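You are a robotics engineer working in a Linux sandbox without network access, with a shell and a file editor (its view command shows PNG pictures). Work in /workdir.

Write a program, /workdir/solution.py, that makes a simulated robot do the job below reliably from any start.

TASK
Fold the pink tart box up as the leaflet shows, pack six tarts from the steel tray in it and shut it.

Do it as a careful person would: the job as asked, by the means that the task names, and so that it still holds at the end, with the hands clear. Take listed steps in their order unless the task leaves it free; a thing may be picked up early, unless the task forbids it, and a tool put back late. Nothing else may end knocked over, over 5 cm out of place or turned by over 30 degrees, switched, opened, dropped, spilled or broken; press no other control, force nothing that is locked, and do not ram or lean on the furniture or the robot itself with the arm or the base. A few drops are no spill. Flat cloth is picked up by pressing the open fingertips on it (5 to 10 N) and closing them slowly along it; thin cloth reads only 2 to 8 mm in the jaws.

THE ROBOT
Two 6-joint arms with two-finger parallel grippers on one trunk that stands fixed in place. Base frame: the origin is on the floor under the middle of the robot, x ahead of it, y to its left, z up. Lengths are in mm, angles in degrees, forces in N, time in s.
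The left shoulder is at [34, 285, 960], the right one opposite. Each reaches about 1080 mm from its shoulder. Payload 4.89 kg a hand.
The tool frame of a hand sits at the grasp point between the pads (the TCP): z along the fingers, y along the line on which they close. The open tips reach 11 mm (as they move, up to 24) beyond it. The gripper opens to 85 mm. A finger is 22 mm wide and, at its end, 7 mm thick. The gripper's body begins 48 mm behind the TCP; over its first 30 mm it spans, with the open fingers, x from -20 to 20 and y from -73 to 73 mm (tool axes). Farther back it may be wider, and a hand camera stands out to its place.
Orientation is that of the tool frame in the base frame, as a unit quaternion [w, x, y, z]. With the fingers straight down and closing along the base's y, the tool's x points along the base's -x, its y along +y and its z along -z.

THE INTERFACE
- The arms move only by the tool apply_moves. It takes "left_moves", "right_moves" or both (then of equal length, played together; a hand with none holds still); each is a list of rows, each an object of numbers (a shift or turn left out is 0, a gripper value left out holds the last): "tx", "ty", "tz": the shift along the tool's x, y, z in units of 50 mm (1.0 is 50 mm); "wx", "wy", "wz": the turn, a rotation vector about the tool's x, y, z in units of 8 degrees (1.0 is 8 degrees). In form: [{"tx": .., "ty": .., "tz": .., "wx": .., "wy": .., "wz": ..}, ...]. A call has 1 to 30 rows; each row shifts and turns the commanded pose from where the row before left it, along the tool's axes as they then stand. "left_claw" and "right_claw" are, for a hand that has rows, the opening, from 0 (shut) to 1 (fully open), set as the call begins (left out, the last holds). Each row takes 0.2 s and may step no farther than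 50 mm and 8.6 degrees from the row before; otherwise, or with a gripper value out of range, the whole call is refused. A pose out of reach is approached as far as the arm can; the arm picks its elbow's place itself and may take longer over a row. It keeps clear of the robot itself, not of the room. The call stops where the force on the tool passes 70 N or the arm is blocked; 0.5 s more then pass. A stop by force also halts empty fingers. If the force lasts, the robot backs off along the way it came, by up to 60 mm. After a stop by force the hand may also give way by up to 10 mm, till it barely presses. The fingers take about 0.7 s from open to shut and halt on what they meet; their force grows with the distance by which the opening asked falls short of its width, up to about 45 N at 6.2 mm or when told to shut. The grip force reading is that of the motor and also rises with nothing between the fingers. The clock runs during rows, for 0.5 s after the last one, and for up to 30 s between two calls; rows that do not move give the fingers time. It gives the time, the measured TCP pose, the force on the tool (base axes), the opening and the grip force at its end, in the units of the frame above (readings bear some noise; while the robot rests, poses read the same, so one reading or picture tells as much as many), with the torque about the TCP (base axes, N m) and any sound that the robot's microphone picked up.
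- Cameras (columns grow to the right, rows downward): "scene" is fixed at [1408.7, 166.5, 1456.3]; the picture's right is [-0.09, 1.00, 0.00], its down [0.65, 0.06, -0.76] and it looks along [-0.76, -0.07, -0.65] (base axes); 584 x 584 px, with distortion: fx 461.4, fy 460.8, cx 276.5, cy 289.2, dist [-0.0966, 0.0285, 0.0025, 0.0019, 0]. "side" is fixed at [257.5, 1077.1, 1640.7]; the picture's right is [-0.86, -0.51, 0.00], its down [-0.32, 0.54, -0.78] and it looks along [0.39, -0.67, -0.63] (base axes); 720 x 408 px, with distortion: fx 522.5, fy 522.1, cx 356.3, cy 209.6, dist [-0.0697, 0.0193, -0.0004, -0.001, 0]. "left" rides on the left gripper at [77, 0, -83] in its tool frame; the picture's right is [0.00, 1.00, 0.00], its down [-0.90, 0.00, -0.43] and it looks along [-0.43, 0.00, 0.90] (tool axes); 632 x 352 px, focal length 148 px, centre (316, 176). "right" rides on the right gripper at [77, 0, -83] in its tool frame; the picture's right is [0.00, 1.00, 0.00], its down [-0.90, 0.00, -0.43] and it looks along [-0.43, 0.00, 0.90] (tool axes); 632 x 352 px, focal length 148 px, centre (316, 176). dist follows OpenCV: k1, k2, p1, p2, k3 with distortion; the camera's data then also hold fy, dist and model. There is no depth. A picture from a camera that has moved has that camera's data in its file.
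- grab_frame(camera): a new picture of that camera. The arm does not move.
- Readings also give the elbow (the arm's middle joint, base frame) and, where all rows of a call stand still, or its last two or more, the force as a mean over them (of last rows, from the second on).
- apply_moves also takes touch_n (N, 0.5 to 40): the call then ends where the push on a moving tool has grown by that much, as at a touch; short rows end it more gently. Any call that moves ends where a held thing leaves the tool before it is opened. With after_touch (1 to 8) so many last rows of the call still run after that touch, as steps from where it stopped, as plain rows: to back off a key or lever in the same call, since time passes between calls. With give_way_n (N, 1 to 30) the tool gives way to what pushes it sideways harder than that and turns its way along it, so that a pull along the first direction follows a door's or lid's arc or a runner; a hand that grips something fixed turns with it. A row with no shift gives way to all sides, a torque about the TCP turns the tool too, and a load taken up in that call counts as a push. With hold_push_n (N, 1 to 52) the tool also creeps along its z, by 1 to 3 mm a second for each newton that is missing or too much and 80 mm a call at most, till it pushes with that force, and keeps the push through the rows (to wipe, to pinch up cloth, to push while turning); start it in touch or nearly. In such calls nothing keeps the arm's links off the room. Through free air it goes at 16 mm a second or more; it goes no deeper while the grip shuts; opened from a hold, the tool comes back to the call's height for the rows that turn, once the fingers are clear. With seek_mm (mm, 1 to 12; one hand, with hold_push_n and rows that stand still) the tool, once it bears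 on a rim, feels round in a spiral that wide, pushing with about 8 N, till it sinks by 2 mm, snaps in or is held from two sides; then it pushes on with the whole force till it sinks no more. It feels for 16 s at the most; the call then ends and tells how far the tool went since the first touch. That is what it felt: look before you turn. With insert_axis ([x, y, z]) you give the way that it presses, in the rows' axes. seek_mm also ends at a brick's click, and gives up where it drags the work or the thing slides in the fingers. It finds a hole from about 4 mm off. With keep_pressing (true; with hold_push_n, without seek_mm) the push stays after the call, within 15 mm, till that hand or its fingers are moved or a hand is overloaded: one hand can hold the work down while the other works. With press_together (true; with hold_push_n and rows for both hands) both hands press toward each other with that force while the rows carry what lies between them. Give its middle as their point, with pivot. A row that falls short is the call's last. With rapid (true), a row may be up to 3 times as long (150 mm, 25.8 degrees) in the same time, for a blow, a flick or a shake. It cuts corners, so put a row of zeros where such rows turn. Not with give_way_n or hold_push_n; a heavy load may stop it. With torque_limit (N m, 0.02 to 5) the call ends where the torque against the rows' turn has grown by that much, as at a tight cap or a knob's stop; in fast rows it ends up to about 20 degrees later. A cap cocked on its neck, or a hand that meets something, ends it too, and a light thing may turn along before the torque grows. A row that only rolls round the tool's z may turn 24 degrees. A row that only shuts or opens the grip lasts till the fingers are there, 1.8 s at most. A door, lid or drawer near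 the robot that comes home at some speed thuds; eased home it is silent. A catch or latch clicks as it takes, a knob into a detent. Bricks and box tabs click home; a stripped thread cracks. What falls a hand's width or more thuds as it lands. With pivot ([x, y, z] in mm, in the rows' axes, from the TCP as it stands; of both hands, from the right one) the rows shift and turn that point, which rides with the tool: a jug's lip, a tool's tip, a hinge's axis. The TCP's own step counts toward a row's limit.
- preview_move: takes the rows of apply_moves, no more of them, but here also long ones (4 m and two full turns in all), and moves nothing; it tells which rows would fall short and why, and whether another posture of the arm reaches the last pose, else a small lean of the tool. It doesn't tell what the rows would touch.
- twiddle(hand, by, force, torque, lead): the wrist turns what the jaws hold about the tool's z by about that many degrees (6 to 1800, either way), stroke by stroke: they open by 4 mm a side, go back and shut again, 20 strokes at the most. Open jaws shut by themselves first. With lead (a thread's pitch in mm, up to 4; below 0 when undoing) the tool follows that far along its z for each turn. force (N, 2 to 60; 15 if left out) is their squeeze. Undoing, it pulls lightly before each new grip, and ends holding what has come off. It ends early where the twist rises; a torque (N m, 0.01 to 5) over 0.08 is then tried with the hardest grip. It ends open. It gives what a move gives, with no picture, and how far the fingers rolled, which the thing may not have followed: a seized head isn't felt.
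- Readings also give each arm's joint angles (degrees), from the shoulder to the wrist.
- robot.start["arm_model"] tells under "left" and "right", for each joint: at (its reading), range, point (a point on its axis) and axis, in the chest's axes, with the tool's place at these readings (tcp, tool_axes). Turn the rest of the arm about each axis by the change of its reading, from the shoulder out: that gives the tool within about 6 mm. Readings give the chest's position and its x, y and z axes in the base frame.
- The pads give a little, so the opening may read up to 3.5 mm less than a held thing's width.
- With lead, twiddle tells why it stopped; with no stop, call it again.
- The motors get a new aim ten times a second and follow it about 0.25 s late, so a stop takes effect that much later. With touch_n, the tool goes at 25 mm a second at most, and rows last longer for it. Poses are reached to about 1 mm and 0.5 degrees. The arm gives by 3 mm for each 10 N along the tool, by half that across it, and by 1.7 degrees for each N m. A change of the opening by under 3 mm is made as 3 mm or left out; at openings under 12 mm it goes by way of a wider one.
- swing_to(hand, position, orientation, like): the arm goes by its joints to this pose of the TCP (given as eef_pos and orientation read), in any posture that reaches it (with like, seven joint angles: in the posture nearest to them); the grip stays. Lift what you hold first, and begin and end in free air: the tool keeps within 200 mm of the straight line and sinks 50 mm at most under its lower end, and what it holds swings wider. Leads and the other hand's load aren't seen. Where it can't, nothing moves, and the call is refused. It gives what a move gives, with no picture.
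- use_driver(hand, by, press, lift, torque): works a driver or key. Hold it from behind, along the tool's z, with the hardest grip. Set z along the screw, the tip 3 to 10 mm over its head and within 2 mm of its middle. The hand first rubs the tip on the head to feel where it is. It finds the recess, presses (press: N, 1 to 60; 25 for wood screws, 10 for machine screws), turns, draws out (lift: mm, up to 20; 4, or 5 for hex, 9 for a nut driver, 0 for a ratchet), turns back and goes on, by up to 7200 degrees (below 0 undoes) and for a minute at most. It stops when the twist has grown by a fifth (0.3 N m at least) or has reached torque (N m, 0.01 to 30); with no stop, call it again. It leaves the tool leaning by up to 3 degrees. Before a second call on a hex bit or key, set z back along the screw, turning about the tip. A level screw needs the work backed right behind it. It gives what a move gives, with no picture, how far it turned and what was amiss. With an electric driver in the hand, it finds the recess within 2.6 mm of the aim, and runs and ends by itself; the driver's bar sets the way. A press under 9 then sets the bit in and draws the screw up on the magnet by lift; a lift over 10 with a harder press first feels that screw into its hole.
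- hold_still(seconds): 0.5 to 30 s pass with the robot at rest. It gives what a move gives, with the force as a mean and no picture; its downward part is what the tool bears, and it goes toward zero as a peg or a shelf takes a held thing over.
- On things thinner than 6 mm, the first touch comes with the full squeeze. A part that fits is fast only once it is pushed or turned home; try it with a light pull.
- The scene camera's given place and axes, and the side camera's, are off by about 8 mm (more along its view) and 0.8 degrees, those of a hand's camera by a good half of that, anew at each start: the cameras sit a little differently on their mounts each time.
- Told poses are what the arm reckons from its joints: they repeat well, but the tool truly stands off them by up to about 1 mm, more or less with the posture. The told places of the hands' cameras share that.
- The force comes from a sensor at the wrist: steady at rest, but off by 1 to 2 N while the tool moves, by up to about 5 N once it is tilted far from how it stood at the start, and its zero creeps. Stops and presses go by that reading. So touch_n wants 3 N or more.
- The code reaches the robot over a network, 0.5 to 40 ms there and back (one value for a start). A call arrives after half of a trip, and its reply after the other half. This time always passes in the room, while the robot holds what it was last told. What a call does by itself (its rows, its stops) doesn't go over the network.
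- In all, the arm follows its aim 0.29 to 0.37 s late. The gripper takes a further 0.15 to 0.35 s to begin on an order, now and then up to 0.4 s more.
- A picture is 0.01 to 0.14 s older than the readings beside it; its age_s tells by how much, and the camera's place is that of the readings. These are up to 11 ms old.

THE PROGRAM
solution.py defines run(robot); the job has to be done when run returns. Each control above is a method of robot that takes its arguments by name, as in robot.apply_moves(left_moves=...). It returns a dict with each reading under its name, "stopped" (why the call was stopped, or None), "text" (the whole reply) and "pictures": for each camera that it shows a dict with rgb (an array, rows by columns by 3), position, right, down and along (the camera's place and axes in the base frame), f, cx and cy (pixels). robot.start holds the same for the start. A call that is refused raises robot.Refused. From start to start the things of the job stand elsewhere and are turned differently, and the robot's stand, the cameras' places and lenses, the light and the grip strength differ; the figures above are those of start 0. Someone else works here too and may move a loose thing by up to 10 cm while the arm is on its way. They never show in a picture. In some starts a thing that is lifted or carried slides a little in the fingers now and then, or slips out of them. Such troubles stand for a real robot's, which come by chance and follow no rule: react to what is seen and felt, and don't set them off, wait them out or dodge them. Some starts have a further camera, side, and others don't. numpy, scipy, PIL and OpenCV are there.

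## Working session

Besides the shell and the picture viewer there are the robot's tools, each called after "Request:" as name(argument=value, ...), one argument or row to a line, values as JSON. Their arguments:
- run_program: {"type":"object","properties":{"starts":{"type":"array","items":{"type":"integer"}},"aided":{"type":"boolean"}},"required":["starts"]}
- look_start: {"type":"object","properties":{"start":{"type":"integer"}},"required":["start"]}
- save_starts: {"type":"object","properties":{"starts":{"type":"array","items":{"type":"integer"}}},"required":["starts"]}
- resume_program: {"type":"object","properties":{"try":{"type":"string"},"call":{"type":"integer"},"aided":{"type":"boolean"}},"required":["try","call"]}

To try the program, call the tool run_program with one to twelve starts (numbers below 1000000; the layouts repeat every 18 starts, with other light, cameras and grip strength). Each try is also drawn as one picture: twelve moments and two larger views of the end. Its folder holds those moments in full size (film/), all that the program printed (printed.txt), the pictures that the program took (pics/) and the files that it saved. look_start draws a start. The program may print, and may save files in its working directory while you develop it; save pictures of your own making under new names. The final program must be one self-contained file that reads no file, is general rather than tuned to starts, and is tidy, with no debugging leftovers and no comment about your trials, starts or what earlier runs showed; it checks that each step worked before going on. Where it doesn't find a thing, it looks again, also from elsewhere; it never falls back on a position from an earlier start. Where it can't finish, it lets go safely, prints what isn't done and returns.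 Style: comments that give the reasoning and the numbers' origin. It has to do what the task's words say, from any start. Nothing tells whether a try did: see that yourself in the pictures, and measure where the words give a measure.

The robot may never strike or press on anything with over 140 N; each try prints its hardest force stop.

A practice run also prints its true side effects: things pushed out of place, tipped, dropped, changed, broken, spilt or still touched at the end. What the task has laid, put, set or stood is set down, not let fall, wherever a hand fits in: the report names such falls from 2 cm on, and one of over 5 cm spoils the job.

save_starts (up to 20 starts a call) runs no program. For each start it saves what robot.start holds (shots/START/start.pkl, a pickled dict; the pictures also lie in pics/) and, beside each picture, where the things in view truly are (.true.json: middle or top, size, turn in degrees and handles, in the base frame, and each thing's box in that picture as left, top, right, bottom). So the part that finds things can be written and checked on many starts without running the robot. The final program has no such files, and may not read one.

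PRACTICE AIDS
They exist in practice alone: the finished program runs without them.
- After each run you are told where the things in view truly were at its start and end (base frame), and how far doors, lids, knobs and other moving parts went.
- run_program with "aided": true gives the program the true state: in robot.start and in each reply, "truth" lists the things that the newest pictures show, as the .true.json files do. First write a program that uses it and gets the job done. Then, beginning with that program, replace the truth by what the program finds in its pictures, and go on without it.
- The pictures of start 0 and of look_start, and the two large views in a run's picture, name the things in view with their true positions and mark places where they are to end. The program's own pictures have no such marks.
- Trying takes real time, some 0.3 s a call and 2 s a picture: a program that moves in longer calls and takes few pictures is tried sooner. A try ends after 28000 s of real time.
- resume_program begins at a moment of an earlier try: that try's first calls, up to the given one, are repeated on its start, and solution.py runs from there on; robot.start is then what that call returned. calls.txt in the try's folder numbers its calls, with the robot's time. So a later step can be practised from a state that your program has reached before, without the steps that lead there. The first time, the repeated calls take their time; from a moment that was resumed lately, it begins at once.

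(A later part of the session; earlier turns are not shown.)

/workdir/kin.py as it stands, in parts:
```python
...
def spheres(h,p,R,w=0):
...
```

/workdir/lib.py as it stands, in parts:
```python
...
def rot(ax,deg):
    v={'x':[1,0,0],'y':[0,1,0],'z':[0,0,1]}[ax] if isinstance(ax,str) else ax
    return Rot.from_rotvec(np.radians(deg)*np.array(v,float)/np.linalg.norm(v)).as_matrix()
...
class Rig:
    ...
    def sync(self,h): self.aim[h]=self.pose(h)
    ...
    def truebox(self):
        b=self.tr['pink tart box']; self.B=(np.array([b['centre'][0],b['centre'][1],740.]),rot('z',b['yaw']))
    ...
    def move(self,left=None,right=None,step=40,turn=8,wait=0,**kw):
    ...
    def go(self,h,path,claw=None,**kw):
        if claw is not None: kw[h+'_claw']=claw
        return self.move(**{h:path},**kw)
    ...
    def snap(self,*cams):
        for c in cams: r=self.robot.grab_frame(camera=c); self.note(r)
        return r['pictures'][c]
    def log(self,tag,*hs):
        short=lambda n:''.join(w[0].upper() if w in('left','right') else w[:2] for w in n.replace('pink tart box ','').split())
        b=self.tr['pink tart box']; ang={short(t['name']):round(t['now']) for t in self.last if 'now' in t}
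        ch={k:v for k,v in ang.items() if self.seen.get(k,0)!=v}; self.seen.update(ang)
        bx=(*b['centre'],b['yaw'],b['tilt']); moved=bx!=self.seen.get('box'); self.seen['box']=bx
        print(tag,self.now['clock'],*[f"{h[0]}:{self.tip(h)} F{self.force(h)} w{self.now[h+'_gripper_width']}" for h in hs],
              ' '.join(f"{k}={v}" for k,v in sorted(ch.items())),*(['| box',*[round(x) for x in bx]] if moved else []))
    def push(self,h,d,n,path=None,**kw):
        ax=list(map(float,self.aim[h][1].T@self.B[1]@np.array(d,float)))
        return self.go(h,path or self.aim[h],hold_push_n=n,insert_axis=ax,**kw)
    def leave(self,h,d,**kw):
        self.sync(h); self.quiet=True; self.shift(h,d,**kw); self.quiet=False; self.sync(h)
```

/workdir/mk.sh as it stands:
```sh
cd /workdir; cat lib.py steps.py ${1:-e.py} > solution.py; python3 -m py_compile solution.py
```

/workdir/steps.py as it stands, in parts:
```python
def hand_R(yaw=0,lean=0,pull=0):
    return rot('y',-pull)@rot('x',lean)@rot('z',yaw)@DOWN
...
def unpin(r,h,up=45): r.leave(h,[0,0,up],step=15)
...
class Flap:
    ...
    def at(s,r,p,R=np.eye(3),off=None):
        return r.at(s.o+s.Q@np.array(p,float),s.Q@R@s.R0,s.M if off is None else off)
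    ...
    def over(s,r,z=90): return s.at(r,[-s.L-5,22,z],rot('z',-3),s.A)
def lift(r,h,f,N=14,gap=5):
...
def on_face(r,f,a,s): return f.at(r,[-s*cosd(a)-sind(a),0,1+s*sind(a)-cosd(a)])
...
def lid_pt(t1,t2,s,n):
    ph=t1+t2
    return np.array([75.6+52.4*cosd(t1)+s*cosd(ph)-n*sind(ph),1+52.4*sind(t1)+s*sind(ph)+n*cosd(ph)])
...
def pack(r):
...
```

Request:
resume_program(
  try="029_start5",
  call=148,
  aided=true,
)

```text
start 5: the program ran to its end; ended at 416 s after 55 calls; force stops 0; side effects: none; picture: runs/031_start5/film.png
truly, at the start (base frame, mm): pink tart box middle [710.0, 94.0, 741.0], turned -4.0 degrees; tart middle [726.0, -172.0, 754.0], turned -43.0 degrees; pink tart box inside top [710.0, 96.0, 742.0], turned -4.0 degrees; tart middle [807.0, -250.0, 754.0], turned 26.0 degrees; tart middle [649.0, -254.0, 754.0], turned -66.0 degrees; tart middle [804.0, -170.0, 754.0], turned 3.0 degrees; tart middle [647.0, -174.0, 754.0], turned -89.0 degrees; tart middle [728.0, -252.0, 754.0], turned -20.0 degrees; pink tart box left back ear middle [590.0, 204.0, 741.0], turned to 0.0 degrees (shut 90.0, open 0.0); pink tart box left side middle [583.0, 103.0, 741.0], turned to 0.0 degrees (shut 90.0, open 0.0); pink tart box back wall middle [717.0, 196.0, 741.0], turned to -0.0 degrees (shut 90.0, open 0.0); pink tart box left lid wing middle [607.0, 305.0, 741.0], turned to 0.0 degrees (shut 90.0, open 0.0); pink tart box lid middle [724.0, 293.0, 741.0], turned to 0.0 degrees (shut 90.0, open 0.0); pink tart box left front ear middle [576.0, 1.0, 741.0], turned to -0.0 degrees (shut 90.0, open 0.0); pink tart box front wall middle [703.0, -8.0, 741.0], turned to -0.0 degrees (shut 90.0, open 0.0); pink tart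 box lid flap middle [730.0, 386.0, 741.0], turned to 0.0 degrees (shut 90.0, open 0.0)
truly, at the end (base frame, mm): pink tart box middle [672.0, 131.0, 741.0], turned -5.0 degrees; tart middle [732.0, 156.0, 753.0], turned -88.0 degrees; pink tart box inside top [672.0, 132.0, 742.0], turned -5.0 degrees; tart middle [676.0, 161.0, 753.0], turned 27.0 degrees; tart middle [620.0, 166.0, 753.0], turned -65.0 degrees; tart middle [727.0, 102.0, 753.0], turned 4.0 degrees; tart middle [671.0, 105.0, 753.0], turned -19.0 degrees; tart middle [612.0, 112.0, 753.0], turned -41.0 degrees; pink tart box wall top middle [665.0, 58.0, 794.0], turned to 84.7 degrees (shut 90.0, open 0.0); pink tart box left side middle [570.0, 139.0, 768.0], turned to 89.4 degrees (shut 90.0, open 0.0); pink tart box inner wall middle [666.0, 61.0, 768.0], turned to 94.5 degrees (shut 90.0, open 0.0); pink tart box front wall middle [665.0, 55.0, 768.0], turned to 89.5 degrees (shut 90.0, open 0.0); pink tart box left back ear middle [605.0, 211.0, 768.0], turned to 87.5 degrees (shut 90.0, open 0.0); pink tart box back wall middle [680.0, 228.0, 756.0], turned to 33.0 degrees (shut 90.0, open 0.0); pink tart box right side middle [773.0, 122.0, 768.0], turned to 89.0 degrees (shut 90.0, open 0.0); pink tart box right back ear middle [751.0, 198.0, 768.0], turned to 87.6 degrees (shut 90.0, open 0.0)
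truly, parts that move: pink tart box left back ear turns from 90 (shut) to 0 (open) degrees: 0 at the start, 0 to 89.7 on the way, 87.5 at the end; pink tart box left side turns from 90 (shut) to 0 (open) degrees: 0 at the start, 0 to 89.4 on the way, 89.4 at the end; pink tart box back wall turns from 90 (shut) to 0 (open) degrees: -0 at the start, -0 to 33.4 on the way, 33 at the end; pink tart box left lid wing turns from 90 (shut) to 0 (open) degrees: 0 at the start, 0 to 91 on the way, 89.9 at the end; pink tart box lid turns from 90 (shut) to 0 (open) degrees: 0 at the start, -0.3 to 6.9 on the way, -0.3 at the end; pink tart box left front ear turns from 90 (shut) to 0 (open) degrees: -0 at the start, -0 to -0 on the way, -0 at the end; pink tart box front wall turns from 90 (shut) to 0 (open) degrees: -0 at the start, -0 to 90.4 on the way, 89.5 at the end; pink tart box lid flap turns from 90 (shut) to 0 (open) degrees: 0 at the start, 0 to 103.7 on the way, 103.6 at the end
4  0. ] w61.7 Lbaea=90 Lliwi=91 Rbaea=88 Rliwi=91 lifl=104 | box 670 136 741 -5 0
grip 301.9 l:[-97.  193.7  21.3] F[-0.6 -1.4  0.1] w2.5 r:[ 56.5 -73.4  24.7] F[0.3 0.1 0.6] w8.1 Lliwi=90 Rsi=89 frwa=90 wato=84 | box 671 136 741 -5 0
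up30 303.7 l:[-97.2 169.   77.8] F[-0.5  1.6 -1.6] w2.5 r:[ 56.7 -73.9  25. ] F[ 1.6 -1.7  1. ] w8.1 li=7 wato=85 | box 671 135 743 -5 1
up60 305.6 l:[-97.4 117.9 114.8] F[-1.   1.9  0.1] w2.5 r:[ 56.6 -74.1  24.8] F[ 1.5 -2.1  0.1] w8.1 li=4 wato=84 | box 670 135 742 -5 1
!! short left 307.3 4.3
up80 307.3 l:[-97.3  80.2 120.9] F[-1.3  1.3  2.7] w2.5 r:[ 56.6 -74.1  24.7] F[ 1.1 -1.6  0.4] w8.1 Lsi=89 li=3 | box 671 135 741 -5 0
!! short left 308.2 28.1
up90 308.2 l:[-97.2  79.8 121.1] F[-0.6  1.3  0.8] w2.5 r:[ 56.7 -73.9  24.7] F[ 1.  -2.   0.5] w8.1 
!! short left 320.7 27.9
back 320.7 l:[-97.1 147.8  97.1] F[-0.8  0.2  0.7] w2.5 r:[ 56.6 -73.5  24.6] F[ 1.1 -1.   0.4] w8.1 li=2 | box 671 136 741 -5 0
!! short left 323.6 34.2
free 323.6 l:[-97.1  99.3 148.2] F[ 0.2 -0.5 -0.3] w23.9 r:[ 56.5 -73.5  24.7] F[-0.1  0.4  0.3] w8.1 li=0
!! short left 330.2 76.8
free 330.2 bawa=33 wato=85
got 337.1 r:[   2.6 -310.1    8.7] F[0.1 0.4 1.8] w43.7 
2.2
down 342.4 r:[57.7 29.2  7.3] F[0.2 0.2 1.5] w43.7 
up 344.9 r:[57.6 29.2 77.4] F[-0.4  0.5 -0.1] w52.1 
got 351.3 r:[ 169.6 -373.3    9.6] F[-0.   0.2  1.6] w44.0 
1.7
down 357.3 r:[ 2.5 29.2  7. ] F[0.2 0.1 2. ] w43.7 
up 359.7 r:[ 2.4 29.3 77.2] F[0.1 0.4 0.3] w52.4 
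got 366.0 r:[  13.3 -390.     8.2] F[0.2 0.5 1.7] w42.8 
3.1
down 371.9 r:[-53.4  30.7   6.5] F[0.5 0.  2.7] w42.8 
up 374.4 r:[-54.   30.1  76.7] F[0.2 0.5 0.4] w52.4 Lbaea=88
got 380.4 r:[ 160.6 -292.8    8.8] F[0.7 0.6 1.7] w44.0 
1.6
down 385.4 r:[ 58.1 -24.9   6.8] F[0.2 1.  2.2] w44.0 
up 387.8 r:[ 57.6 -25.1  76.8] F[0.4 0.3 0.3] w52.4  | box 672 134 741 -5 0
got 393.8 r:[  90.6 -379.4    8.1] F[-0.   0.4  1.6] w42.8 
2.0
down 399.4 r:[  2.8 -24.8   5.8] F[0.1 0.5 2.4] w42.8 
up 401.9 r:[  1.7 -25.1  75.9] F[ 0.7 -0.   0.4] w52.4  | box 672 132 741 -5 0
!! STOP 408.7 stopped in row 4 (right hand): the held thing left the tool; the commanded pose is now the measured one
got 408.7 r:[  82.  -297.3    7.2] F[0.1 0.  0.4] w44.0 
0.8
down 413.8 r:[-56.5 -25.7   6.7] F[0.1 0.9 1.8] w44.0 
up 416.1 r:[-56.8 -25.7  77.7] F[0.2 0.3 0.4] w52.4  | box 672 131 741 -5 0
[array([58., 30., 13.]), array([ 1., 30., 13.]), array([-55.,  30.,  13.]), array([ 57., -24.,  13.]), array([  1., -26.,  13.]), array([-58., -24.,  13.])]
```

View /workdir/runs/031_start5/film.png

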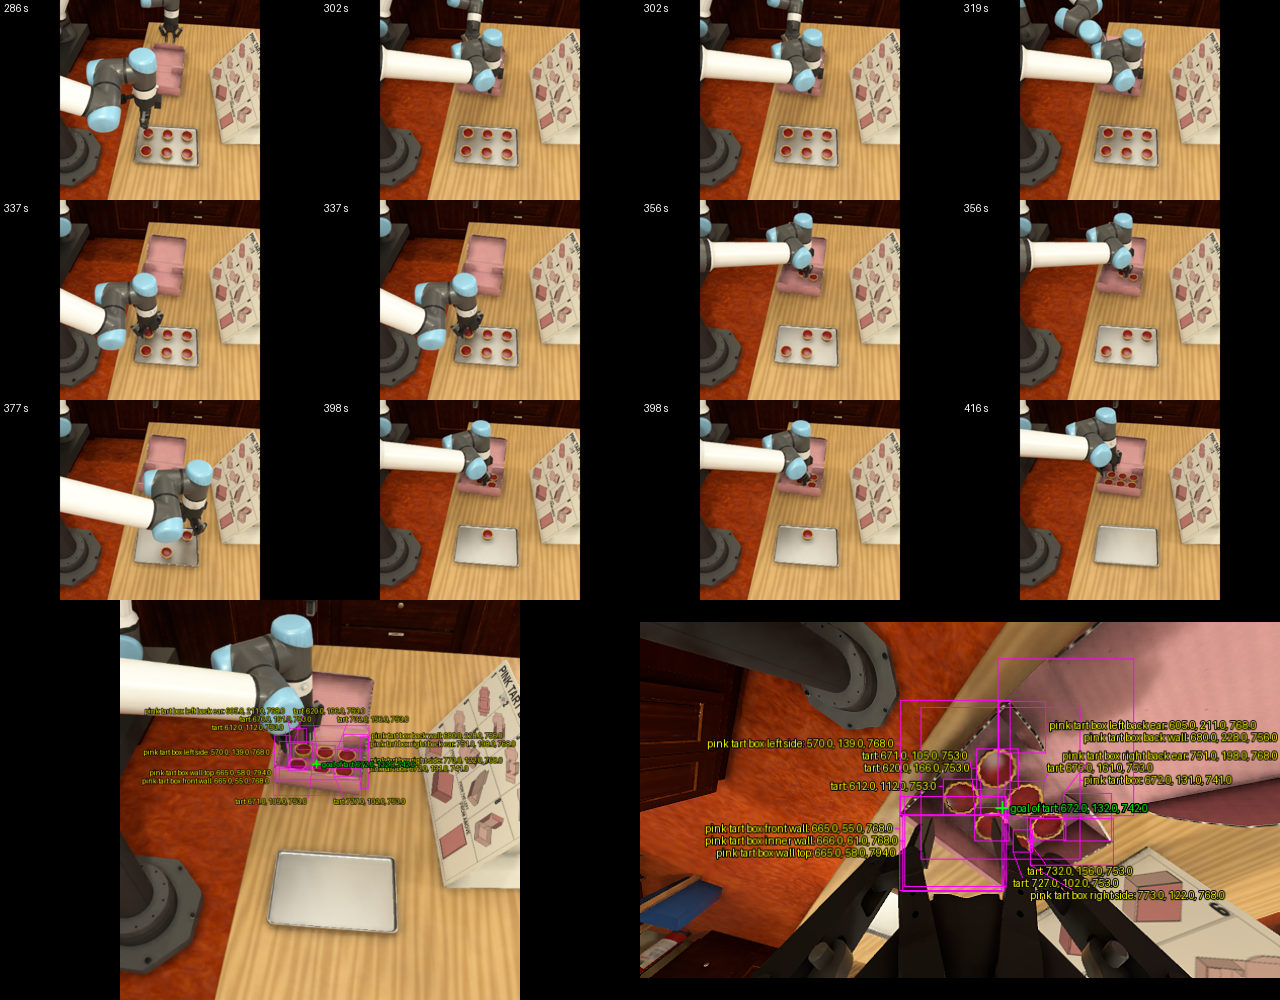

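```bash
cd /workdir; cat kin.py; tail -3 runs/031_start5/calls.txt; head -12 runs/031_start5/printed.txt | cut -c1-200
```

```text
import numpy as np, pickle
from scipy.spatial.transform import Rotation as Rot
S=pickle.load(open('/workdir/shots/9/start.pkl','rb')); M=S['arm_model']
Z=np.array([0,0,1.])
def ik(h,p,R):
    """returns slack (mm), points, joint angles (approx)"""
    sg=1 if h=='left' else -1
    base=np.array([60,420.*sg,960]); P5=p-242.2*R[:,2]; d=P5-base
    rr=np.hypot(*d[:2]); a=np.arctan2(d[1],d[0])+sg*np.arcsin(133.3/rr)
    e=np.array([np.cos(a),np.sin(a),0]); n=np.array([-e[1],e[0],0])
    a5=np.cross(R[:,2],n); a5/=np.linalg.norm(a5)   # outward for a tool that points down
    P4=P5-100*a5; W=P4+sg*133.3*n
    v=W-base; D=np.linalg.norm(v); slack=817-D
    Dc=min(D,816.9); al=np.arccos((425**2+Dc**2-392**2)/(2*425*Dc)); el=np.arctan2(v[2],v@e)
    E=base+425*(np.cos(el+al)*e+np.sin(el+al)*Z)
    q2=90-np.degrees(el+al); f=(W-E)/np.linalg.norm(W-E); fe=np.degrees(np.arctan2(f[2],f@e)); q3=np.degrees(el+al)-fe
    q4=90+np.degrees(np.arctan2(a5[2],a5@e))-fe
    q5=np.degrees(np.arccos(-sg*n@R[:,2]))
    x0=-a5; q6=np.degrees(np.arctan2(np.cross(x0,R[:,0])@R[:,2],x0@R[:,0]))
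    return slack,dict(base=base,E=E,W=W,P4=P4,P5=P5,n=n*sg,a5=a5),np.array([-sg*np.degrees(a),q2,q3,q4,q5,q6])
def spheres(h,p,R,w=0):
    s,K,q=ik(h,p,R); out=[]
    def cap(a,b,r,tag):
        for t in np.linspace(0,1,max(2,int(np.linalg.norm(b-a)/(r*.5))+1)): out.append((*(a+(b-a)*t),r,tag))
    T=lambda *v:p+R@np.array(v,float)
    for sy in(-1,1):
        for x in (-4,4): cap(T(x,sy*(w/2+3.5),19),T(x,sy*(w/2+5),-14),7,0)
        cap(T(0,sy*(w/2+12),-20),T(0,sy*52,-62),15,1)
    cap(T(0,0,-66),T(0,0,-66.1),24,1); cap(T(0,0,-100),T(0,0,-150),39,2); cap(T(0,0,-150),T(0,0,-262),42,3)
    cap(T(45,0,-105),T(75,0,-98),20,2); cap(T(75,-12,-98),T(75,12,-98),20,2); cap(T(-35,0,-100),T(-35,0,-110),20,2)
    cap(K['P5'],K['P4']-K['a5']*18,42,4); cap(K['P4'],K['W']+K['n']*12,44,4); cap(K['W'],K['E'],48,5)
    return np.array(out)
def gap(a,b):
    d=np.linalg.norm(a[:,None,:3]-b[None,:,:3],axis=2)-a[:,None,3]-b[None,:,3]; i,j=np.unravel_index(d.argmin(),d.shape)
    return d.min(),int(a[i,4]),int(b[j,4])
if __name__=='__main__':
    for h in('left','right'):
        p=np.array(S[h+'_eef_pos']); q=S[h+'_orientation']; R=Rot.from_quat([*q[1:],q[0]]).as_matrix()
        s,K,qq=ik(h,p,R); print(s,K,qq.round(1),S[h+'_joint angles'])
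201 413.8 s apply_moves
202 416.1 s apply_moves
203 416.1 s grab_frame
st 288.8 l:[ -0.1 293.5  37.5] F[ 0.1 -0.6 -0.1] w30.1 r:[   2.1 -310.3  106.8] F[-0.   0.4  0. ] w61.7 Lbaea=90 Lliwi=91 Rbaea=88 Rliwi=91 lifl=104 | box 670 136 741 -5 0
grip 301.9 l:[-97.  193.7  21.3] F[-0.6 -1.4  0.1] w2.5 r:[ 56.5 -73.4  24.7] F[0.3 0.1 0.6] w8.1 Lliwi=90 Rsi=89 frwa=90 wato=84 | box 671 136 741 -5 0
up30 303.7 l:[-97.2 169.   77.8] F[-0.5  1.6 -1.6] w2.5 r:[ 56.7 -73.9  25. ] F[ 1.6 -1.7  1. ] w8.1 li=7 wato=85 | box 671 135 743 -5 1
up60 305.6 l:[-97.4 117.9 114.8] F[-1.   1.9  0.1] w2.5 r:[ 56.6 -74.1  24.8] F[ 1.5 -2.1  0.1] w8.1 li=4 wato=84 | box 670 135 742 -5 1
!! short left 307.3 4.3
up80 307.3 l:[-97.3  80.2 120.9] F[-1.3  1.3  2.7] w2.5 r:[ 56.6 -74.1  24.7] F[ 1.1 -1.6  0.4] w8.1 Lsi=89 li=3 | box 671 135 741 -5 0
!! short left 308.2 28.1
up90 308.2 l:[-97.2  79.8 121.1] F[-0.6  1.3  0.8] w2.5 r:[ 56.7 -73.9  24.7] F[ 1.  -2.   0.5] w8.1 
!! short left 320.7 27.9
back 320.7 l:[-97.1 147.8  97.1] F[-0.8  0.2  0.7] w2.5 r:[ 56.6 -73.5  24.6] F[ 1.1 -1.   0.4] w8.1 li=2 | box 671 136 741 -5 0
!! short left 323.6 34.2
free 323.6 l:[-97.1  99.3 148.2] F[ 0.2 -0.5 -0.3] w23.9 r:[ 56.5 -73.5  24.7] F[-0.1  0.4  0.3] w8.1 li=0
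```

```bash
cd /workdir; cat >> steps.py <<'EOF'
def shut(r):
    h='left'; R=hand_R(0,-45); off=(0,-7,24)
    def K(ph,n=-1,s=118):
        t1=np.interp(ph,[0,60,110,150,180],[0,60,82,86,90]); return r.at([0,*lid_pt(t1,ph-t1,s,n)],R,off)
    r.go(h,[r.at([0,330,200],R,off),r.at([0,290,90],R,off),K(22)],claw=0); r.log('behind',h)
    for a in (40,60,80,100,120,135,150,160,170,176):
        ok=r.go(h,K(a),step=12,touch_n=10); r.log(f'k{a}',h)
        if not ok: break
    r.snap('side')
    r.push(h,[0,0,-1],15,wait=5); r.log('press',h); r.snap('side')
    r.leave(h,[0,0,60]); r.log('off',h); r.snap('side'); r.now=r.robot.hold_still(seconds=10); r.snap('side','left'); r.log('later',h)
EOF
cat > e.py <<'EOF'
def run(robot):
    r=Rig(robot); r.snap('side'); r.truebox(); r.log('st','left','right')
    r.go('right',[r.at([-56,-26,130],hand_R(-45)),r.at([-50,-250,150],hand_R(0))])
    shut(r)
EOF
sh mk.sh
```

```text
(no output)
```

Request:
resume_program(
  try="031_start5",
  call=203,
  aided=true,
)

```text
start 5: the program ran to its end; ended at 456 s after 21 calls; force stops 0; side effects: tart box lid is still touched; picture: runs/032_start5/film.png
truly, at the start (base frame, mm): pink tart box middle [710.0, 94.0, 741.0], turned -4.0 degrees; tart middle [726.0, -172.0, 754.0], turned -43.0 degrees; pink tart box inside top [710.0, 96.0, 742.0], turned -4.0 degrees; tart middle [807.0, -250.0, 754.0], turned 26.0 degrees; tart middle [649.0, -254.0, 754.0], turned -66.0 degrees; tart middle [804.0, -170.0, 754.0], turned 3.0 degrees; tart middle [647.0, -174.0, 754.0], turned -89.0 degrees; tart middle [728.0, -252.0, 754.0], turned -20.0 degrees; pink tart box left back ear middle [590.0, 204.0, 741.0], turned to 0.0 degrees (shut 90.0, open 0.0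); pink tart box left side middle [583.0, 103.0, 741.0], turned to 0.0 degrees (shut 90.0, open 0.0); pink tart box back wall middle [717.0, 196.0, 741.0], turned to -0.0 degrees (shut 90.0, open 0.0); pink tart box left lid wing middle [607.0, 305.0, 741.0], turned to 0.0 degrees (shut 90.0, open 0.0); pink tart box lid middle [724.0, 293.0, 741.0], turned to 0.0 degrees (shut 90.0, open 0.0); pink tart box left front ear middle [576.0, 1.0, 741.0], turned to -0.0 degrees (shut 90.0, open 0.0); pink tart box front wall middle [703.0, -8.0, 741.0], turned to -0.0 degrees (shut 90.0, open 0.0); pink tart box lid flap middle [730.0, 386.0, 741.0], turned to 0.0 degrees (shut 90.0, open 0.0)
truly, at the end (base frame, mm): pink tart box middle [669.0, 102.0, 741.0], turned -5.0 degrees; pink tart box inside top [669.0, 103.0, 742.0], turned -5.0 degrees; tart middle [617.0, 141.0, 753.0], turned -66.0 degrees; tart middle [724.0, 74.0, 753.0], turned 4.0 degrees; tart middle [669.0, 78.0, 753.0], turned -19.0 degrees; tart middle [609.0, 85.0, 753.0], turned -41.0 degrees; pink tart box lid middle [671.0, 121.0, 830.0], turned to 65.0 degrees (shut 90.0, open 0.0); pink tart box lid flap middle [665.0, 53.0, 845.0], turned to 103.2 degrees (shut 90.0, open 0.0); pink tart box right lid wing middle [766.0, 99.0, 814.0], turned to 91.3 degrees (shut 90.0, open 0.0); pink tart box wall top middle [662.0, 29.0, 794.0], turned to 84.7 degrees (shut 90.0, open 0.0); pink tart box left lid wing middle [572.0, 116.0, 814.0], turned to 89.9 degrees (shut 90.0, open 0.0); pink tart box back wall middle [676.0, 180.0, 768.0], turned to 84.4 degrees (shut 90.0, open 0.0); pink tart box front wall middle [662.0, 26.0, 768.0], turned to 89.5 degrees (shut 90.0, open 0.0); pink tart box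 right back ear middle [748.0, 168.0, 768.0], turned to 89.3 degrees (shut 90.0, open 0.0); pink tart box left back ear middle [603.0, 181.0, 768.0], turned to 89.3 degrees (shut 90.0, open 0.0); pink tart box right side middle [770.0, 93.0, 768.0], turned to 89.5 degrees (shut 90.0, open 0.0)
truly, parts that move: pink tart box left back ear turns from 90 (shut) to 0 (open) degrees: 0 at the start, 0 to 90 on the way, 89.3 at the end; pink tart box left side turns from 90 (shut) to 0 (open) degrees: 0 at the start, 0 to 89.4 on the way, 89.4 at the end; pink tart box back wall turns from 90 (shut) to 0 (open) degrees: -0 at the start, -0 to 90.5 on the way, 84.4 at the end; pink tart box left lid wing turns from 90 (shut) to 0 (open) degrees: 0 at the start, 0 to 91 on the way, 89.9 at the end; pink tart box lid turns from 90 (shut) to 0 (open) degrees: 0 at the start, -0.3 to 92.7 on the way, 65 at the end; pink tart box left front ear turns from 90 (shut) to 0 (open) degrees: -0 at the start, -0 to -0 on the way, -0 at the end; pink tart box front wall turns from 90 (shut) to 0 (open) degrees: -0 at the start, -0 to 90.4 on the way, 89.5 at the end; pink tart box lid flap turns from 90 (shut) to 0 (open) degrees: 0 at the start, 0 to 103.7 on the way, 103.2 at the end
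st 416.1 l:[-102.2  381.7  203.9] F[-0.2 -1.4  0. ] w23.9 r:[-56.9 -25.   78.1] F[0.2 0.3 0.2] w52.4 Lbaea=88 Lsi=89 Rbaea=88 Rsi=89 bawa=33 frwa=90 inwa=94 wato=85 | box 672 131 741 -5 0
behind 421.1 l:[  0.2 239.3  59. ] F[-0.4 -2.1 -0.9] w0.0 Lliwi=90 Rliwi=91 lifl=104
k40 423.9 l:[ -0.1 211.4 104.3] F[-0.2 -2.4 -0.5] w0.0 bawa=42
k60 426.9 l:[  0.7 166.6 143.1] F[-0.2 -2.1 -0.9] w0.0 bawa=58 li=3
k80 429.5 l:[ -0.3 120.8 161.1] F[-0.3 -2.1 -0.8] w0.0 bawa=72 li=6
k100 432.1 l:[  0.   72.7 164.2] F[-0.4 -2.4 -0.4] w0.0 Lbaea=90 Rbaea=90 bawa=88 li=7
k120 434.6 l:[  0.1  28.5 151.1] F[-0.3 -1.3  0. ] w0.0 bawa=90 li=12 | box 669 103 741 -5 0
k135 436.6 l:[  0.3   2.7 132.9] F[-0.4 -1.2  0.7] w0.0 li=30 | box 669 102 741 -5 0
k150 438.5 l:[  0.4 -17.5 109.1] F[ 0.1 -2.   1.3] w0.0 li=49
k160 440.0 l:[  0.3 -27.6  90.7] F[ 0.  -1.7  1.3] w0.0 li=64
k170 441.6 l:[  0.4 -34.8  70.3] F[-0.3 -2.   1. ] w0.0 li=80 lifl=103
k176 442.7 l:[  0.4 -37.   57.6] F[-0.9 -2.6  1.4] w0.0 li=90
press 444.6 l:[  0.3 -36.7  54.2] F[-4.  -3.  15.3] w0.0 li=93
off 445.7 l:[  0.4 -37.5 107.9] F[-0.8 -1.6 -0.2] w0.0 bawa=84 li=65
later 456.2 l:[  0.7 -37.5 108.3] F[-0.5 -2.   0.1] w0.0
```

```bash
cd /workdir; tail -9 runs/032_start5/calls.txt; cat > e.py <<'EOF'
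def run(robot):
    r=Rig(robot); r.snap('side'); r.truebox(); h='left'; r.log('st',h)
    for T in (30,30,60,120):
        for k in range(T//30): r.now=robot.hold_still(seconds=30)
        r.log('held',h); r.sync(h); p=r.aim[h]
        r.leave(h,[0,0,110]); r.snap('side'); r.log('off',h)
        r.go(h,p,step=15); r.log('on',h)
EOF
sh mk.sh
```

```text
216 442.7 s apply_moves
217 442.7 s grab_frame
218 444.6 s apply_moves
219 444.6 s grab_frame
220 445.7 s apply_moves
221 445.7 s grab_frame
222 456.2 s hold_still
223 456.2 s grab_frame
224 456.2 s grab_frame
```

Request:
resume_program(
  try="032_start5",
  call=218,
  aided=true,
)

```text
start 5: the program ran to its end; ended at 703 s after 21 calls; force stops 0; side effects: tart box lid is still touched; picture: runs/033_start5/film.png
truly, at the start (base frame, mm): pink tart box middle [710.0, 94.0, 741.0], turned -4.0 degrees; tart middle [726.0, -172.0, 754.0], turned -43.0 degrees; pink tart box inside top [710.0, 96.0, 742.0], turned -4.0 degrees; tart middle [807.0, -250.0, 754.0], turned 26.0 degrees; tart middle [649.0, -254.0, 754.0], turned -66.0 degrees; tart middle [804.0, -170.0, 754.0], turned 3.0 degrees; tart middle [647.0, -174.0, 754.0], turned -89.0 degrees; tart middle [728.0, -252.0, 754.0], turned -20.0 degrees; pink tart box left back ear middle [590.0, 204.0, 741.0], turned to 0.0 degrees (shut 90.0, open 0.0); pink tart box left side middle [583.0, 103.0, 741.0], turned to 0.0 degrees (shut 90.0, open 0.0); pink tart box back wall middle [717.0, 196.0, 741.0], turned to -0.0 degrees (shut 90.0, open 0.0); pink tart box left lid wing middle [607.0, 305.0, 741.0], turned to 0.0 degrees (shut 90.0, open 0.0); pink tart box lid middle [724.0, 293.0, 741.0], turned to 0.0 degrees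 (shut 90.0, open 0.0); pink tart box left front ear middle [576.0, 1.0, 741.0], turned to -0.0 degrees (shut 90.0, open 0.0); pink tart box front wall middle [703.0, -8.0, 741.0], turned to -0.0 degrees (shut 90.0, open 0.0); pink tart box lid flap middle [730.0, 386.0, 741.0], turned to 0.0 degrees (shut 90.0, open 0.0)
truly, at the end (base frame, mm): pink tart box middle [669.0, 102.0, 741.0], turned -5.0 degrees; tart middle [730.0, 130.0, 753.0], turned -88.0 degrees; pink tart box inside top [669.0, 103.0, 742.0], turned -5.0 degrees; tart middle [674.0, 135.0, 753.0], turned 27.0 degrees; tart middle [618.0, 142.0, 753.0], turned -66.0 degrees; tart middle [724.0, 75.0, 753.0], turned 3.0 degrees; tart middle [669.0, 79.0, 753.0], turned -19.0 degrees; tart middle [610.0, 85.0, 753.0], turned -41.0 degrees; pink tart box lid middle [670.0, 108.0, 791.0], turned to 94.5 degrees (shut 90.0, open 0.0); pink tart box back wall middle [676.0, 178.0, 768.0], turned to 87.8 degrees (shut 90.0, open 0.0); pink tart box lid flap middle [664.0, 43.0, 767.0], turned to 103.1 degrees (shut 90.0, open 0.0); pink tart box wall top middle [663.0, 29.0, 794.0], turned to 84.8 degrees (shut 90.0, open 0.0); pink tart box inner wall middle [663.0, 33.0, 768.0], turned to 94.4 degrees (shut 90.0, open 0.0); pink tart box front wall middle [662.0, 26.0, 768.0], turned to 89.5 degrees (shut 90.0, open 0.0); pink tart box right lid wing middle [766.0, 97.0, 771.0], turned to 90.1 degrees (shut 90.0, open 0.0); pink tart box right back ear middle [748.0, 168.0, 768.0], turned to 89.5 degrees (shut 90.0, open 0.0)
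truly, parts that move: pink tart box left back ear turns from 90 (shut) to 0 (open) degrees: 0 at the start, 0 to 90 on the way, 90 at the end; pink tart box left side turns from 90 (shut) to 0 (open) degrees: 0 at the start, 0 to 89.4 on the way, 89.4 at the end; pink tart box back wall turns from 90 (shut) to 0 (open) degrees: -0 at the start, -0 to 90.5 on the way, 87.8 at the end; pink tart box left lid wing turns from 90 (shut) to 0 (open) degrees: 0 at the start, 0 to 89.9 on the way, 89.8 at the end; pink tart box lid turns from 90 (shut) to 0 (open) degrees: 0 at the start, -0.3 to 95.3 on the way, 94.5 at the end; pink tart box left front ear turns from 90 (shut) to 0 (open) degrees: -0 at the start, -0 to -0 on the way, -0 at the end; pink tart box front wall turns from 90 (shut) to 0 (open) degrees: -0 at the start, -0 to 89.5 on the way, 89.5 at the end; pink tart box lid flap turns from 90 (shut) to 0 (open) degrees: 0 at the start, 0 to 103.6 on the way, 103.1 at the end
st 444.6 l:[ 0.9 -7.8 54.2] F[-4.  -3.  15.3] w0.0 Rbaea=90 Rliwi=91 bawa=90 frwa=90 inwa=94 li=93 lifl=103 wato=85 | box 669 102 741 -5 0
held 475.1 l:[ 1.4 -7.7 54.3] F[-2.2 -2.8 15. ] w0.0 
off 476.4 l:[  1.2  -8.1 158.5] F[-0.6 -2.1 -0.3] w0.0 Lliwi=90 bawa=82 li=58
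on 478.5 l:[ 1.7 -8.7 54.3] F[-0.1 -3.5  1.6] w0.0 Rliwi=90 bawa=88 li=95
held 509.0 l:[ 1.6 -8.5 54.1] F[ 0.1 -2.5  1.3] w0.0 
off 510.4 l:[  0.9  -8.3 163.9] F[-0.7 -2.1 -0.3] w0.0 bawa=83 li=60
on 512.7 l:[ 1.9 -8.3 54.3] F[-0.  -2.2  2. ] w0.0 bawa=88 li=95
held 573.7 l:[ 1.9 -8.2 54.3] F[ 0.3 -2.1  1.6] w0.0 
off 575.0 l:[  2.   -9.  163.5] F[-0.7 -1.7 -0.8] w0.0 bawa=83 li=60
on 577.2 l:[ 1.4 -8.4 54.5] F[-0.5 -2.3  0.8] w0.0 bawa=88 li=95
held 699.3 l:[ 1.4 -8.4 54.8] F[-0.7 -2.2  0.7] w0.0 
off 700.5 l:[  0.3  -8.5 164. ] F[-0.6 -2.8 -1. ] w0.0 bawa=83 li=60
on 702.8 l:[ 2.3 -8.3 55.3] F[-0.8 -2.4  0.9] w0.0 bawa=88 li=94
```

```bash
cd /workdir
cat > t1.py <<'EOF'
exec(open('lib.py').read()); exec(open('steps.py').read()); import kin
class F(Rig):
    def __init__(s): s.B=(np.array([671,135,740.]),rot('z',-5))
r=F()
C=r.at([55,-72.8,25],hand_R(0))
for t in (50,60,70,75,78,80,90):
    W=r.at([-97,*lid_pt(t,0,66,20)],hand_R(90,-40+t))
    print(t,kin.gap(kin.spheres('left',*W),kin.spheres('right',*C)),kin.ik('left',*W)[0],kin.ik('left',*W)[2])
for k in ('left','right'): print([ (j['range']) for j in kin.M[k]['joints']] if 'joints' in kin.M[k] else kin.M[k])
EOF
python3 t1.py; grep -n "21[0-9]\.[0-9] s" runs/028_start5/calls.txt
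```

```text
50 (np.float64(97.26167353325206), 2, 2) 354.67553377991675 [  5.8  19.2 111.2 130.3 100.  -90.8]
60 (np.float64(68.04837916437523), 2, 2) 335.09923314311055 [ 12.4  21.3 107.8 126.5 109.8 -97.9]
70 (np.float64(39.732050221868136), 3, 4) 311.4177780628455 [  18.6   24.7  103.7  120.6  119.1 -105.6]
75 (np.float64(14.006548625869016), 4, 4) 298.14927837096786 [  21.4   26.8  101.3  116.9  123.4 -109.7]
78 (np.float64(-1.3768544011451667), 4, 4) 289.73859332767245 [  22.9   28.1   99.7  114.3  125.9 -112.3]
80 (np.float64(-10.741845939745176), 4, 4) 283.9420513268467 [  24.    29.1   98.7  112.5  127.4 -114.2]
90 (np.float64(-31.206846317603294), 3, 4) 252.5765748824433 [  28.5   34.5   92.7  101.7  134.6 -124.1]
{'at': [17.87, 11.38, 0.0, 97.21, 108.52, 89.99, 17.91], 'range': [[-170.0, 170.0], [-95.0, 112.0], [0.0, 0.0], [2.0, 164.0], [-66.0, 273.0], [-170.0, 170.0], [-175.0, 175.0]], 'point': [[60.0, 420.0, 0.0], [17.7, 288.7, 0.0], [17.7, 288.7, 0.0], [137.7, 387.6, 416.6], [491.3, 273.6, 291.6], [452.3, 152.7, 291.6], [547.4, 122.0, 191.5]], 'axis': [[0.0, 0.0, -1.0], [0.3069, 0.9517, 0.0], [0.0, 0.0, 0.0], [0.3069, 0.9517, 0.0], [-0.3069, -0.9517, 0.0], [0.9517, -0.3069, -0.0014], [0.0014, -0.0002, 1.0]], 'slides': [False, False, False, False, False, False, False], 'tcp': [547.1, 122.1, 49.4], 'tool_axes': [[-1.0, -0.0007, 0.0014], [-0.0007, 1.0, 0.0002], [-0.0014, 0.0002, -1.0]]}
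{'at': [-12.44, 6.95, 0.0, 98.83, 105.77, 90.0, -12.42], 'range': [[-170.0, 170.0], [-95.0, 112.0], [0.0, 0.0], [2.0, 164.0], [-66.0, 273.0], [-170.0, 170.0], [-175.0, 175.0]], 'point': [[60.0, -420.0, 0.0], [89.7, -285.2, 0.0], [89.7, -285.2, 0.0], [111.7, -424.2, 421.9], [480.1, -505.5, 315.3], [507.4, -381.5, 315.3], [605.1, -403.0, 215.2]], 'axis': [[0.0, 0.0, 1.0], [0.2154, 0.9765, 0.0], [0.0, 0.0, 0.0], [0.2154, 0.9765, 0.0], [-0.2154, -0.9765, 0.0], [-0.9765, 0.2154, 0.0003], [-0.0003, 0.0001, -1.0]], 'slides': [False, False, False, False, False, False, False], 'tcp': [605.0, -403.0, 73.2], 'tool_axes': [[-1.0, 0.0003, 0.0003], [0.0003, 1.0, 0.0001], [-0.0003, 0.0001, -1.0]]}
112:112 210.2 s apply_moves
113:113 213.8 s apply_moves
114:114 216.1 s apply_moves
115:115 219.2 s apply_moves
```

```bash
cd /workdir; cat >> steps.py <<'EOF'
def fold_to(r,h,f,peak,s=36):
    A=[a for a in (90,105,120,135) if a<peak]+[peak]
    r.go(h,[f.at(r,[-28,0,28]),f.at(r,[-17,0,33])]+[on_face(r,f,a,s) for a in A],step=12,wait=2); r.log('peak',h)
    r.go(h,[on_face(r,f,a,s) for a in A[::-1]]+[f.at(r,[-15,0,45]),f.at(r,[-25,0,100])],step=22); r.sync(h); r.log('free',h)
def raise_lid(r,top=70):
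    C=lambda z:r.at([55,-72.8,z],hand_R(0))
    W=lambda t1,t2=0,n=20:r.at([-97,*lid_pt(t1,t2,66,n)],hand_R(90,-40+t1+t2))
    r.move(right=C(90),left=r.at([-97,250,100],hand_R(90,-40)),left_claw=24/85,right_claw=26/85)
    r.move(right=[C(55),C(25)],left=[r.at([-97,222,54],hand_R(90,-40)),W(0)],step=12)
    r.move(right=[C(25)]*4,left=[W(0)]*4,left_claw=0,right_claw=0); r.log('grip','left','right')
    r.go('left',[W(a) for a in range(5,top+1,5) ],step=15); r.log(f'up','left','right')
    r.now=r.robot.hold_still(seconds=5)
    r.go('left',[W(a) for a in range(top-5,39,-5)],step=15); r.log('back','left','right')
    r.go('left',[W(40)]*3+[W(40,0,40),W(40,0,90)],claw=24/85,step=15); r.log('free','left','right')
    r.move(right=[C(25)]*3+[C(100)],right_claw=26/85,left=[r.at([-130,250,230],hand_R(60,0)),r.at([-100,330,230],hand_R(0,0))]); r.snap('side'); r.log('free')
EOF
cat > e.py <<'EOF'
def run(robot):
    r=Rig(robot); r.truebox(); r.log('st','left','right')
    flap=Flap((0,270.7),-90,45.3)
    r.go('left',flap.over(r,100))
    lift(r,'left',flap); fold_to(r,'left',flap,135); r.truebox()
    unpin(r,'right',100)
    r.go('right',r.at([0,-60,130],hand_R(0)))
    r.go('left',r.at([-50,300,160],hand_R(0)))
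    raise_lid(r); r.truebox()
    pack(r)
    r.go('right',[r.at([-56,-26,130],hand_R(-45)),r.at([0,-150,150],hand_R(0))]); r.snap('side'); r.log('end')
EOF
sh mk.sh
```

```text
(no output)
```

Request:
resume_program(
  try="028_start5",
  call=114,
  aided=true,
)

```text
start 5: the program ran to its end; ended at 360 s after 62 calls; force stops 0; side effects: none; picture: runs/034_start5/film.png
truly, at the start (base frame, mm): pink tart box middle [710.0, 94.0, 741.0], turned -4.0 degrees; tart middle [726.0, -172.0, 754.0], turned -43.0 degrees; pink tart box inside top [710.0, 96.0, 742.0], turned -4.0 degrees; tart middle [807.0, -250.0, 754.0], turned 26.0 degrees; tart middle [649.0, -254.0, 754.0], turned -66.0 degrees; tart middle [804.0, -170.0, 754.0], turned 3.0 degrees; tart middle [647.0, -174.0, 754.0], turned -89.0 degrees; tart middle [728.0, -252.0, 754.0], turned -20.0 degrees; pink tart box left back ear middle [590.0, 204.0, 741.0], turned to 0.0 degrees (shut 90.0, open 0.0); pink tart box left side middle [583.0, 103.0, 741.0], turned to 0.0 degrees (shut 90.0, open 0.0); pink tart box back wall middle [717.0, 196.0, 741.0], turned to -0.0 degrees (shut 90.0, open 0.0); pink tart box left lid wing middle [607.0, 305.0, 741.0], turned to 0.0 degrees (shut 90.0, open 0.0); pink tart box lid middle [724.0, 293.0, 741.0], turned to 0.0 degrees (shut 90.0, open 0.0); pink tart box left front ear middle [576.0, 1.0, 741.0], turned to -0.0 degrees (shut 90.0, open 0.0); pink tart box front wall middle [703.0, -8.0, 741.0], turned to -0.0 degrees (shut 90.0, open 0.0); pink tart box lid flap middle [730.0, 386.0, 741.0], turned to 0.0 degrees (shut 90.0, open 0.0)
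truly, at the end (base frame, mm): pink tart box middle [678.0, 217.0, 741.0], turned -7.0 degrees; tart middle [737.0, 239.0, 753.0], turned -45.0 degrees; pink tart box inside top [679.0, 218.0, 742.0], turned -7.0 degrees; tart middle [680.0, 246.0, 753.0], turned 24.0 degrees; tart middle [625.0, 252.0, 753.0], turned -68.0 degrees; tart middle [729.0, 184.0, 753.0], turned 2.0 degrees; tart middle [668.0, 108.0, 750.0], turned -87.0 degrees; tart middle [619.0, 201.0, 753.0], turned -20.0 degrees; pink tart box wall top middle [669.0, 144.0, 794.0], turned to 84.9 degrees (shut 90.0, open 0.0); pink tart box front wall middle [669.0, 142.0, 768.0], turned to 89.5 degrees (shut 90.0, open 0.0); pink tart box inner wall middle [669.0, 148.0, 768.0], turned to 94.3 degrees (shut 90.0, open 0.0); pink tart box left front ear middle [597.0, 154.0, 768.0], turned to 89.6 degrees (shut 90.0, open 0.0); pink tart box lid flap middle [711.0, 465.0, 846.0], turned to 69.9 degrees (shut 90.0, open 0.0); pink tart box left lid wing middle [606.0, 410.0, 814.0], turned to 89.6 degrees (shut 90.0, open 0.0); pink tart box right side middle [779.0, 204.0, 768.0], turned to 89.0 degrees (shut 90.0, open 0.0); pink tart box left side middle [578.0, 230.0, 768.0], turned to 89.4 degrees (shut 90.0, open 0.0)
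truly, parts that move: pink tart box left back ear turns from 90 (shut) to 0 (open) degrees: 0 at the start, 0 to 89.7 on the way, 89.5 at the end; pink tart box left side turns from 90 (shut) to 0 (open) degrees: 0 at the start, 0 to 89.4 on the way, 89.4 at the end; pink tart box back wall turns from 90 (shut) to 0 (open) degrees: -0 at the start, -0.1 to 25.9 on the way, 25.7 at the end; pink tart box left lid wing turns from 90 (shut) to 0 (open) degrees: 0 at the start, 0 to 172 on the way, 89.6 at the end; pink tart box lid turns from 90 (shut) to 0 (open) degrees: 0 at the start, -0.8 to 3.4 on the way, -0.8 at the end; pink tart box left front ear turns from 90 (shut) to 0 (open) degrees: -0 at the start, -0 to 90 on the way, 89.6 at the end; pink tart box front wall turns from 90 (shut) to 0 (open) degrees: -0 at the start, -0 to 90.5 on the way, 89.5 at the end; pink tart box lid flap turns from 90 (shut) to 0 (open) degrees: 0 at the start, 0 to 135.8 on the way, 69.9 at the end
16.1 l:[118.5 224.   98.3] F[ 0.3 -0.4 -0.8] w30.1 r:[ -1.1 154.1   6.2] F[-2.1 -2.2 38. ] w0.0 Lbaea=90 Lliwi=91 Lsi=89 Rbaea=88 Rliwi=91 | box 670 136 741 -5 0
push 223.8 l:[  0.6 326.9  -0.3] F[ 0.8 15.9  0.1] w30.1 
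lifted 227.8 l:[ -0.2 316.7  26.3] F[0.8 7.9 2.5] w30.1 lifl=40
peak 230.5 l:[ -0.3 256.8  25.9] F[0.1 2.2 0.4] w30.1 lifl=136
free 232.8 l:[ -0.5 307.1  97.7] F[ 0.  -0.1 -1.1] w30.1 lifl=70
grip 248.6 l:[-98.3 194.2  22.6] F[-0.7  0.1 -0.3] w2.5 r:[ 55.4 -72.8  25.3] F[ 0.7 -1.1  0.1] w8.1 Lfrea=90 Lliwi=90 Rsi=89 frwa=90 inwa=96 wato=84
up 252.1 l:[-98.7  97.1 120.8] F[-1.   1.9  0.1] w2.5 r:[ 55.5 -73.2  25.1] F[ 1.6 -1.4  0.3] w8.1 Lliwi=89 li=3 wato=85 | box 670 136 742 -4 0
back 259.5 l:[-98.3 153.   94.2] F[-0.6  0.4  0.4] w2.5 r:[ 55.2 -72.7  24.9] F[ 0.2 -0.6  0.5] w8.1 Lliwi=90 li=1 | box 670 136 741 -5 0
free 262.4 l:[-99.3 108.9 147.5] F[-0.6 -0.5  0.1] w23.9 r:[ 55.2 -72.6  24.9] F[-0.3  0.6  0.2] w8.1 
free 266.2 inwa=94
got 273.4 r:[  84.  -301.2    8.5] F[0.2 0.4 1.9] w43.7 li=-1
2.4
down 278.7 r:[55.2 29.4  7. ] F[0.3 0.3 0.1] w43.7 bawa=26
up 281.2 r:[55.  29.4 78. ] F[ 0.1  0.7 -0.5] w52.1 
got 287.8 r:[ 171.  -372.     8.7] F[0.4 0.7 1.3] w44.0 
1.2
down 293.7 r:[-0.8 29.9  7.1] F[-0.2  0.6  1.1] w43.7 
up 296.2 r:[-1.5 29.5 78. ] F[0.6 0.4 0.1] w52.4 
got 302.6 r:[  13.8 -389.8    7.6] F[-0.2  0.7  2. ] w42.5 
1.9
down 308.5 r:[-57.1  29.1   6.4] F[0.3 0.2 1.6] w42.5 
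up 311.0 r:[-57.1  29.1  77.7] F[0.7 0.2 0. ] w52.1 
got 317.0 r:[ 161.  -292.2    7.5] F[0.  0.6 1.7] w43.7 
1.4
down 322.0 r:[ 54.9 -25.3   7.1] F[0.2 1.  2.8] w43.7 
up 324.5 r:[ 54.9 -25.4  77.1] F[0.3 0.5 0.2] w52.4  | box 671 134 741 -5 0
got 330.8 r:[   3.2 -309.2    6.9] F[-0.1  0.4  0.8] w43.1 
0.0
!! STOP 331.4 stopped in row 1 (right hand): the held thing left the tool; the commanded pose is now the measured one
down 340.0 r:[  0.5 -26.4  11.9] F[-1.1 -3.7  8.9] w44.0  | box 679 215 741 -7 0
up 342.7 r:[ -0.3 -26.7  78.5] F[-0.2  0.7  0.4] w52.4  | box 679 217 741 -8 0
!! STOP 349.4 stopped in row 4 (right hand): the held thing left the tool; the commanded pose is now the measured one
got 349.4 r:[ 114.8 -458.     8.9] F[0.5 0.2 0.7] w43.7 
0.7
down 355.5 r:[-56.2 -25.2   7.1] F[ 0.1 -0.2  1.1] w43.7 
up 357.8 r:[-56.3 -25.3  78.5] F[0.3 0.7 0.2] w52.4  | box 678 217 741 -7 0
[array([56., 29., 13.]), array([-2., 29., 13.]), array([-57.,  28.,  13.]), array([ 55., -27.,  13.]), array([   3., -109.,   10.]), array([-57., -23.,  13.])]
end 360.1
```

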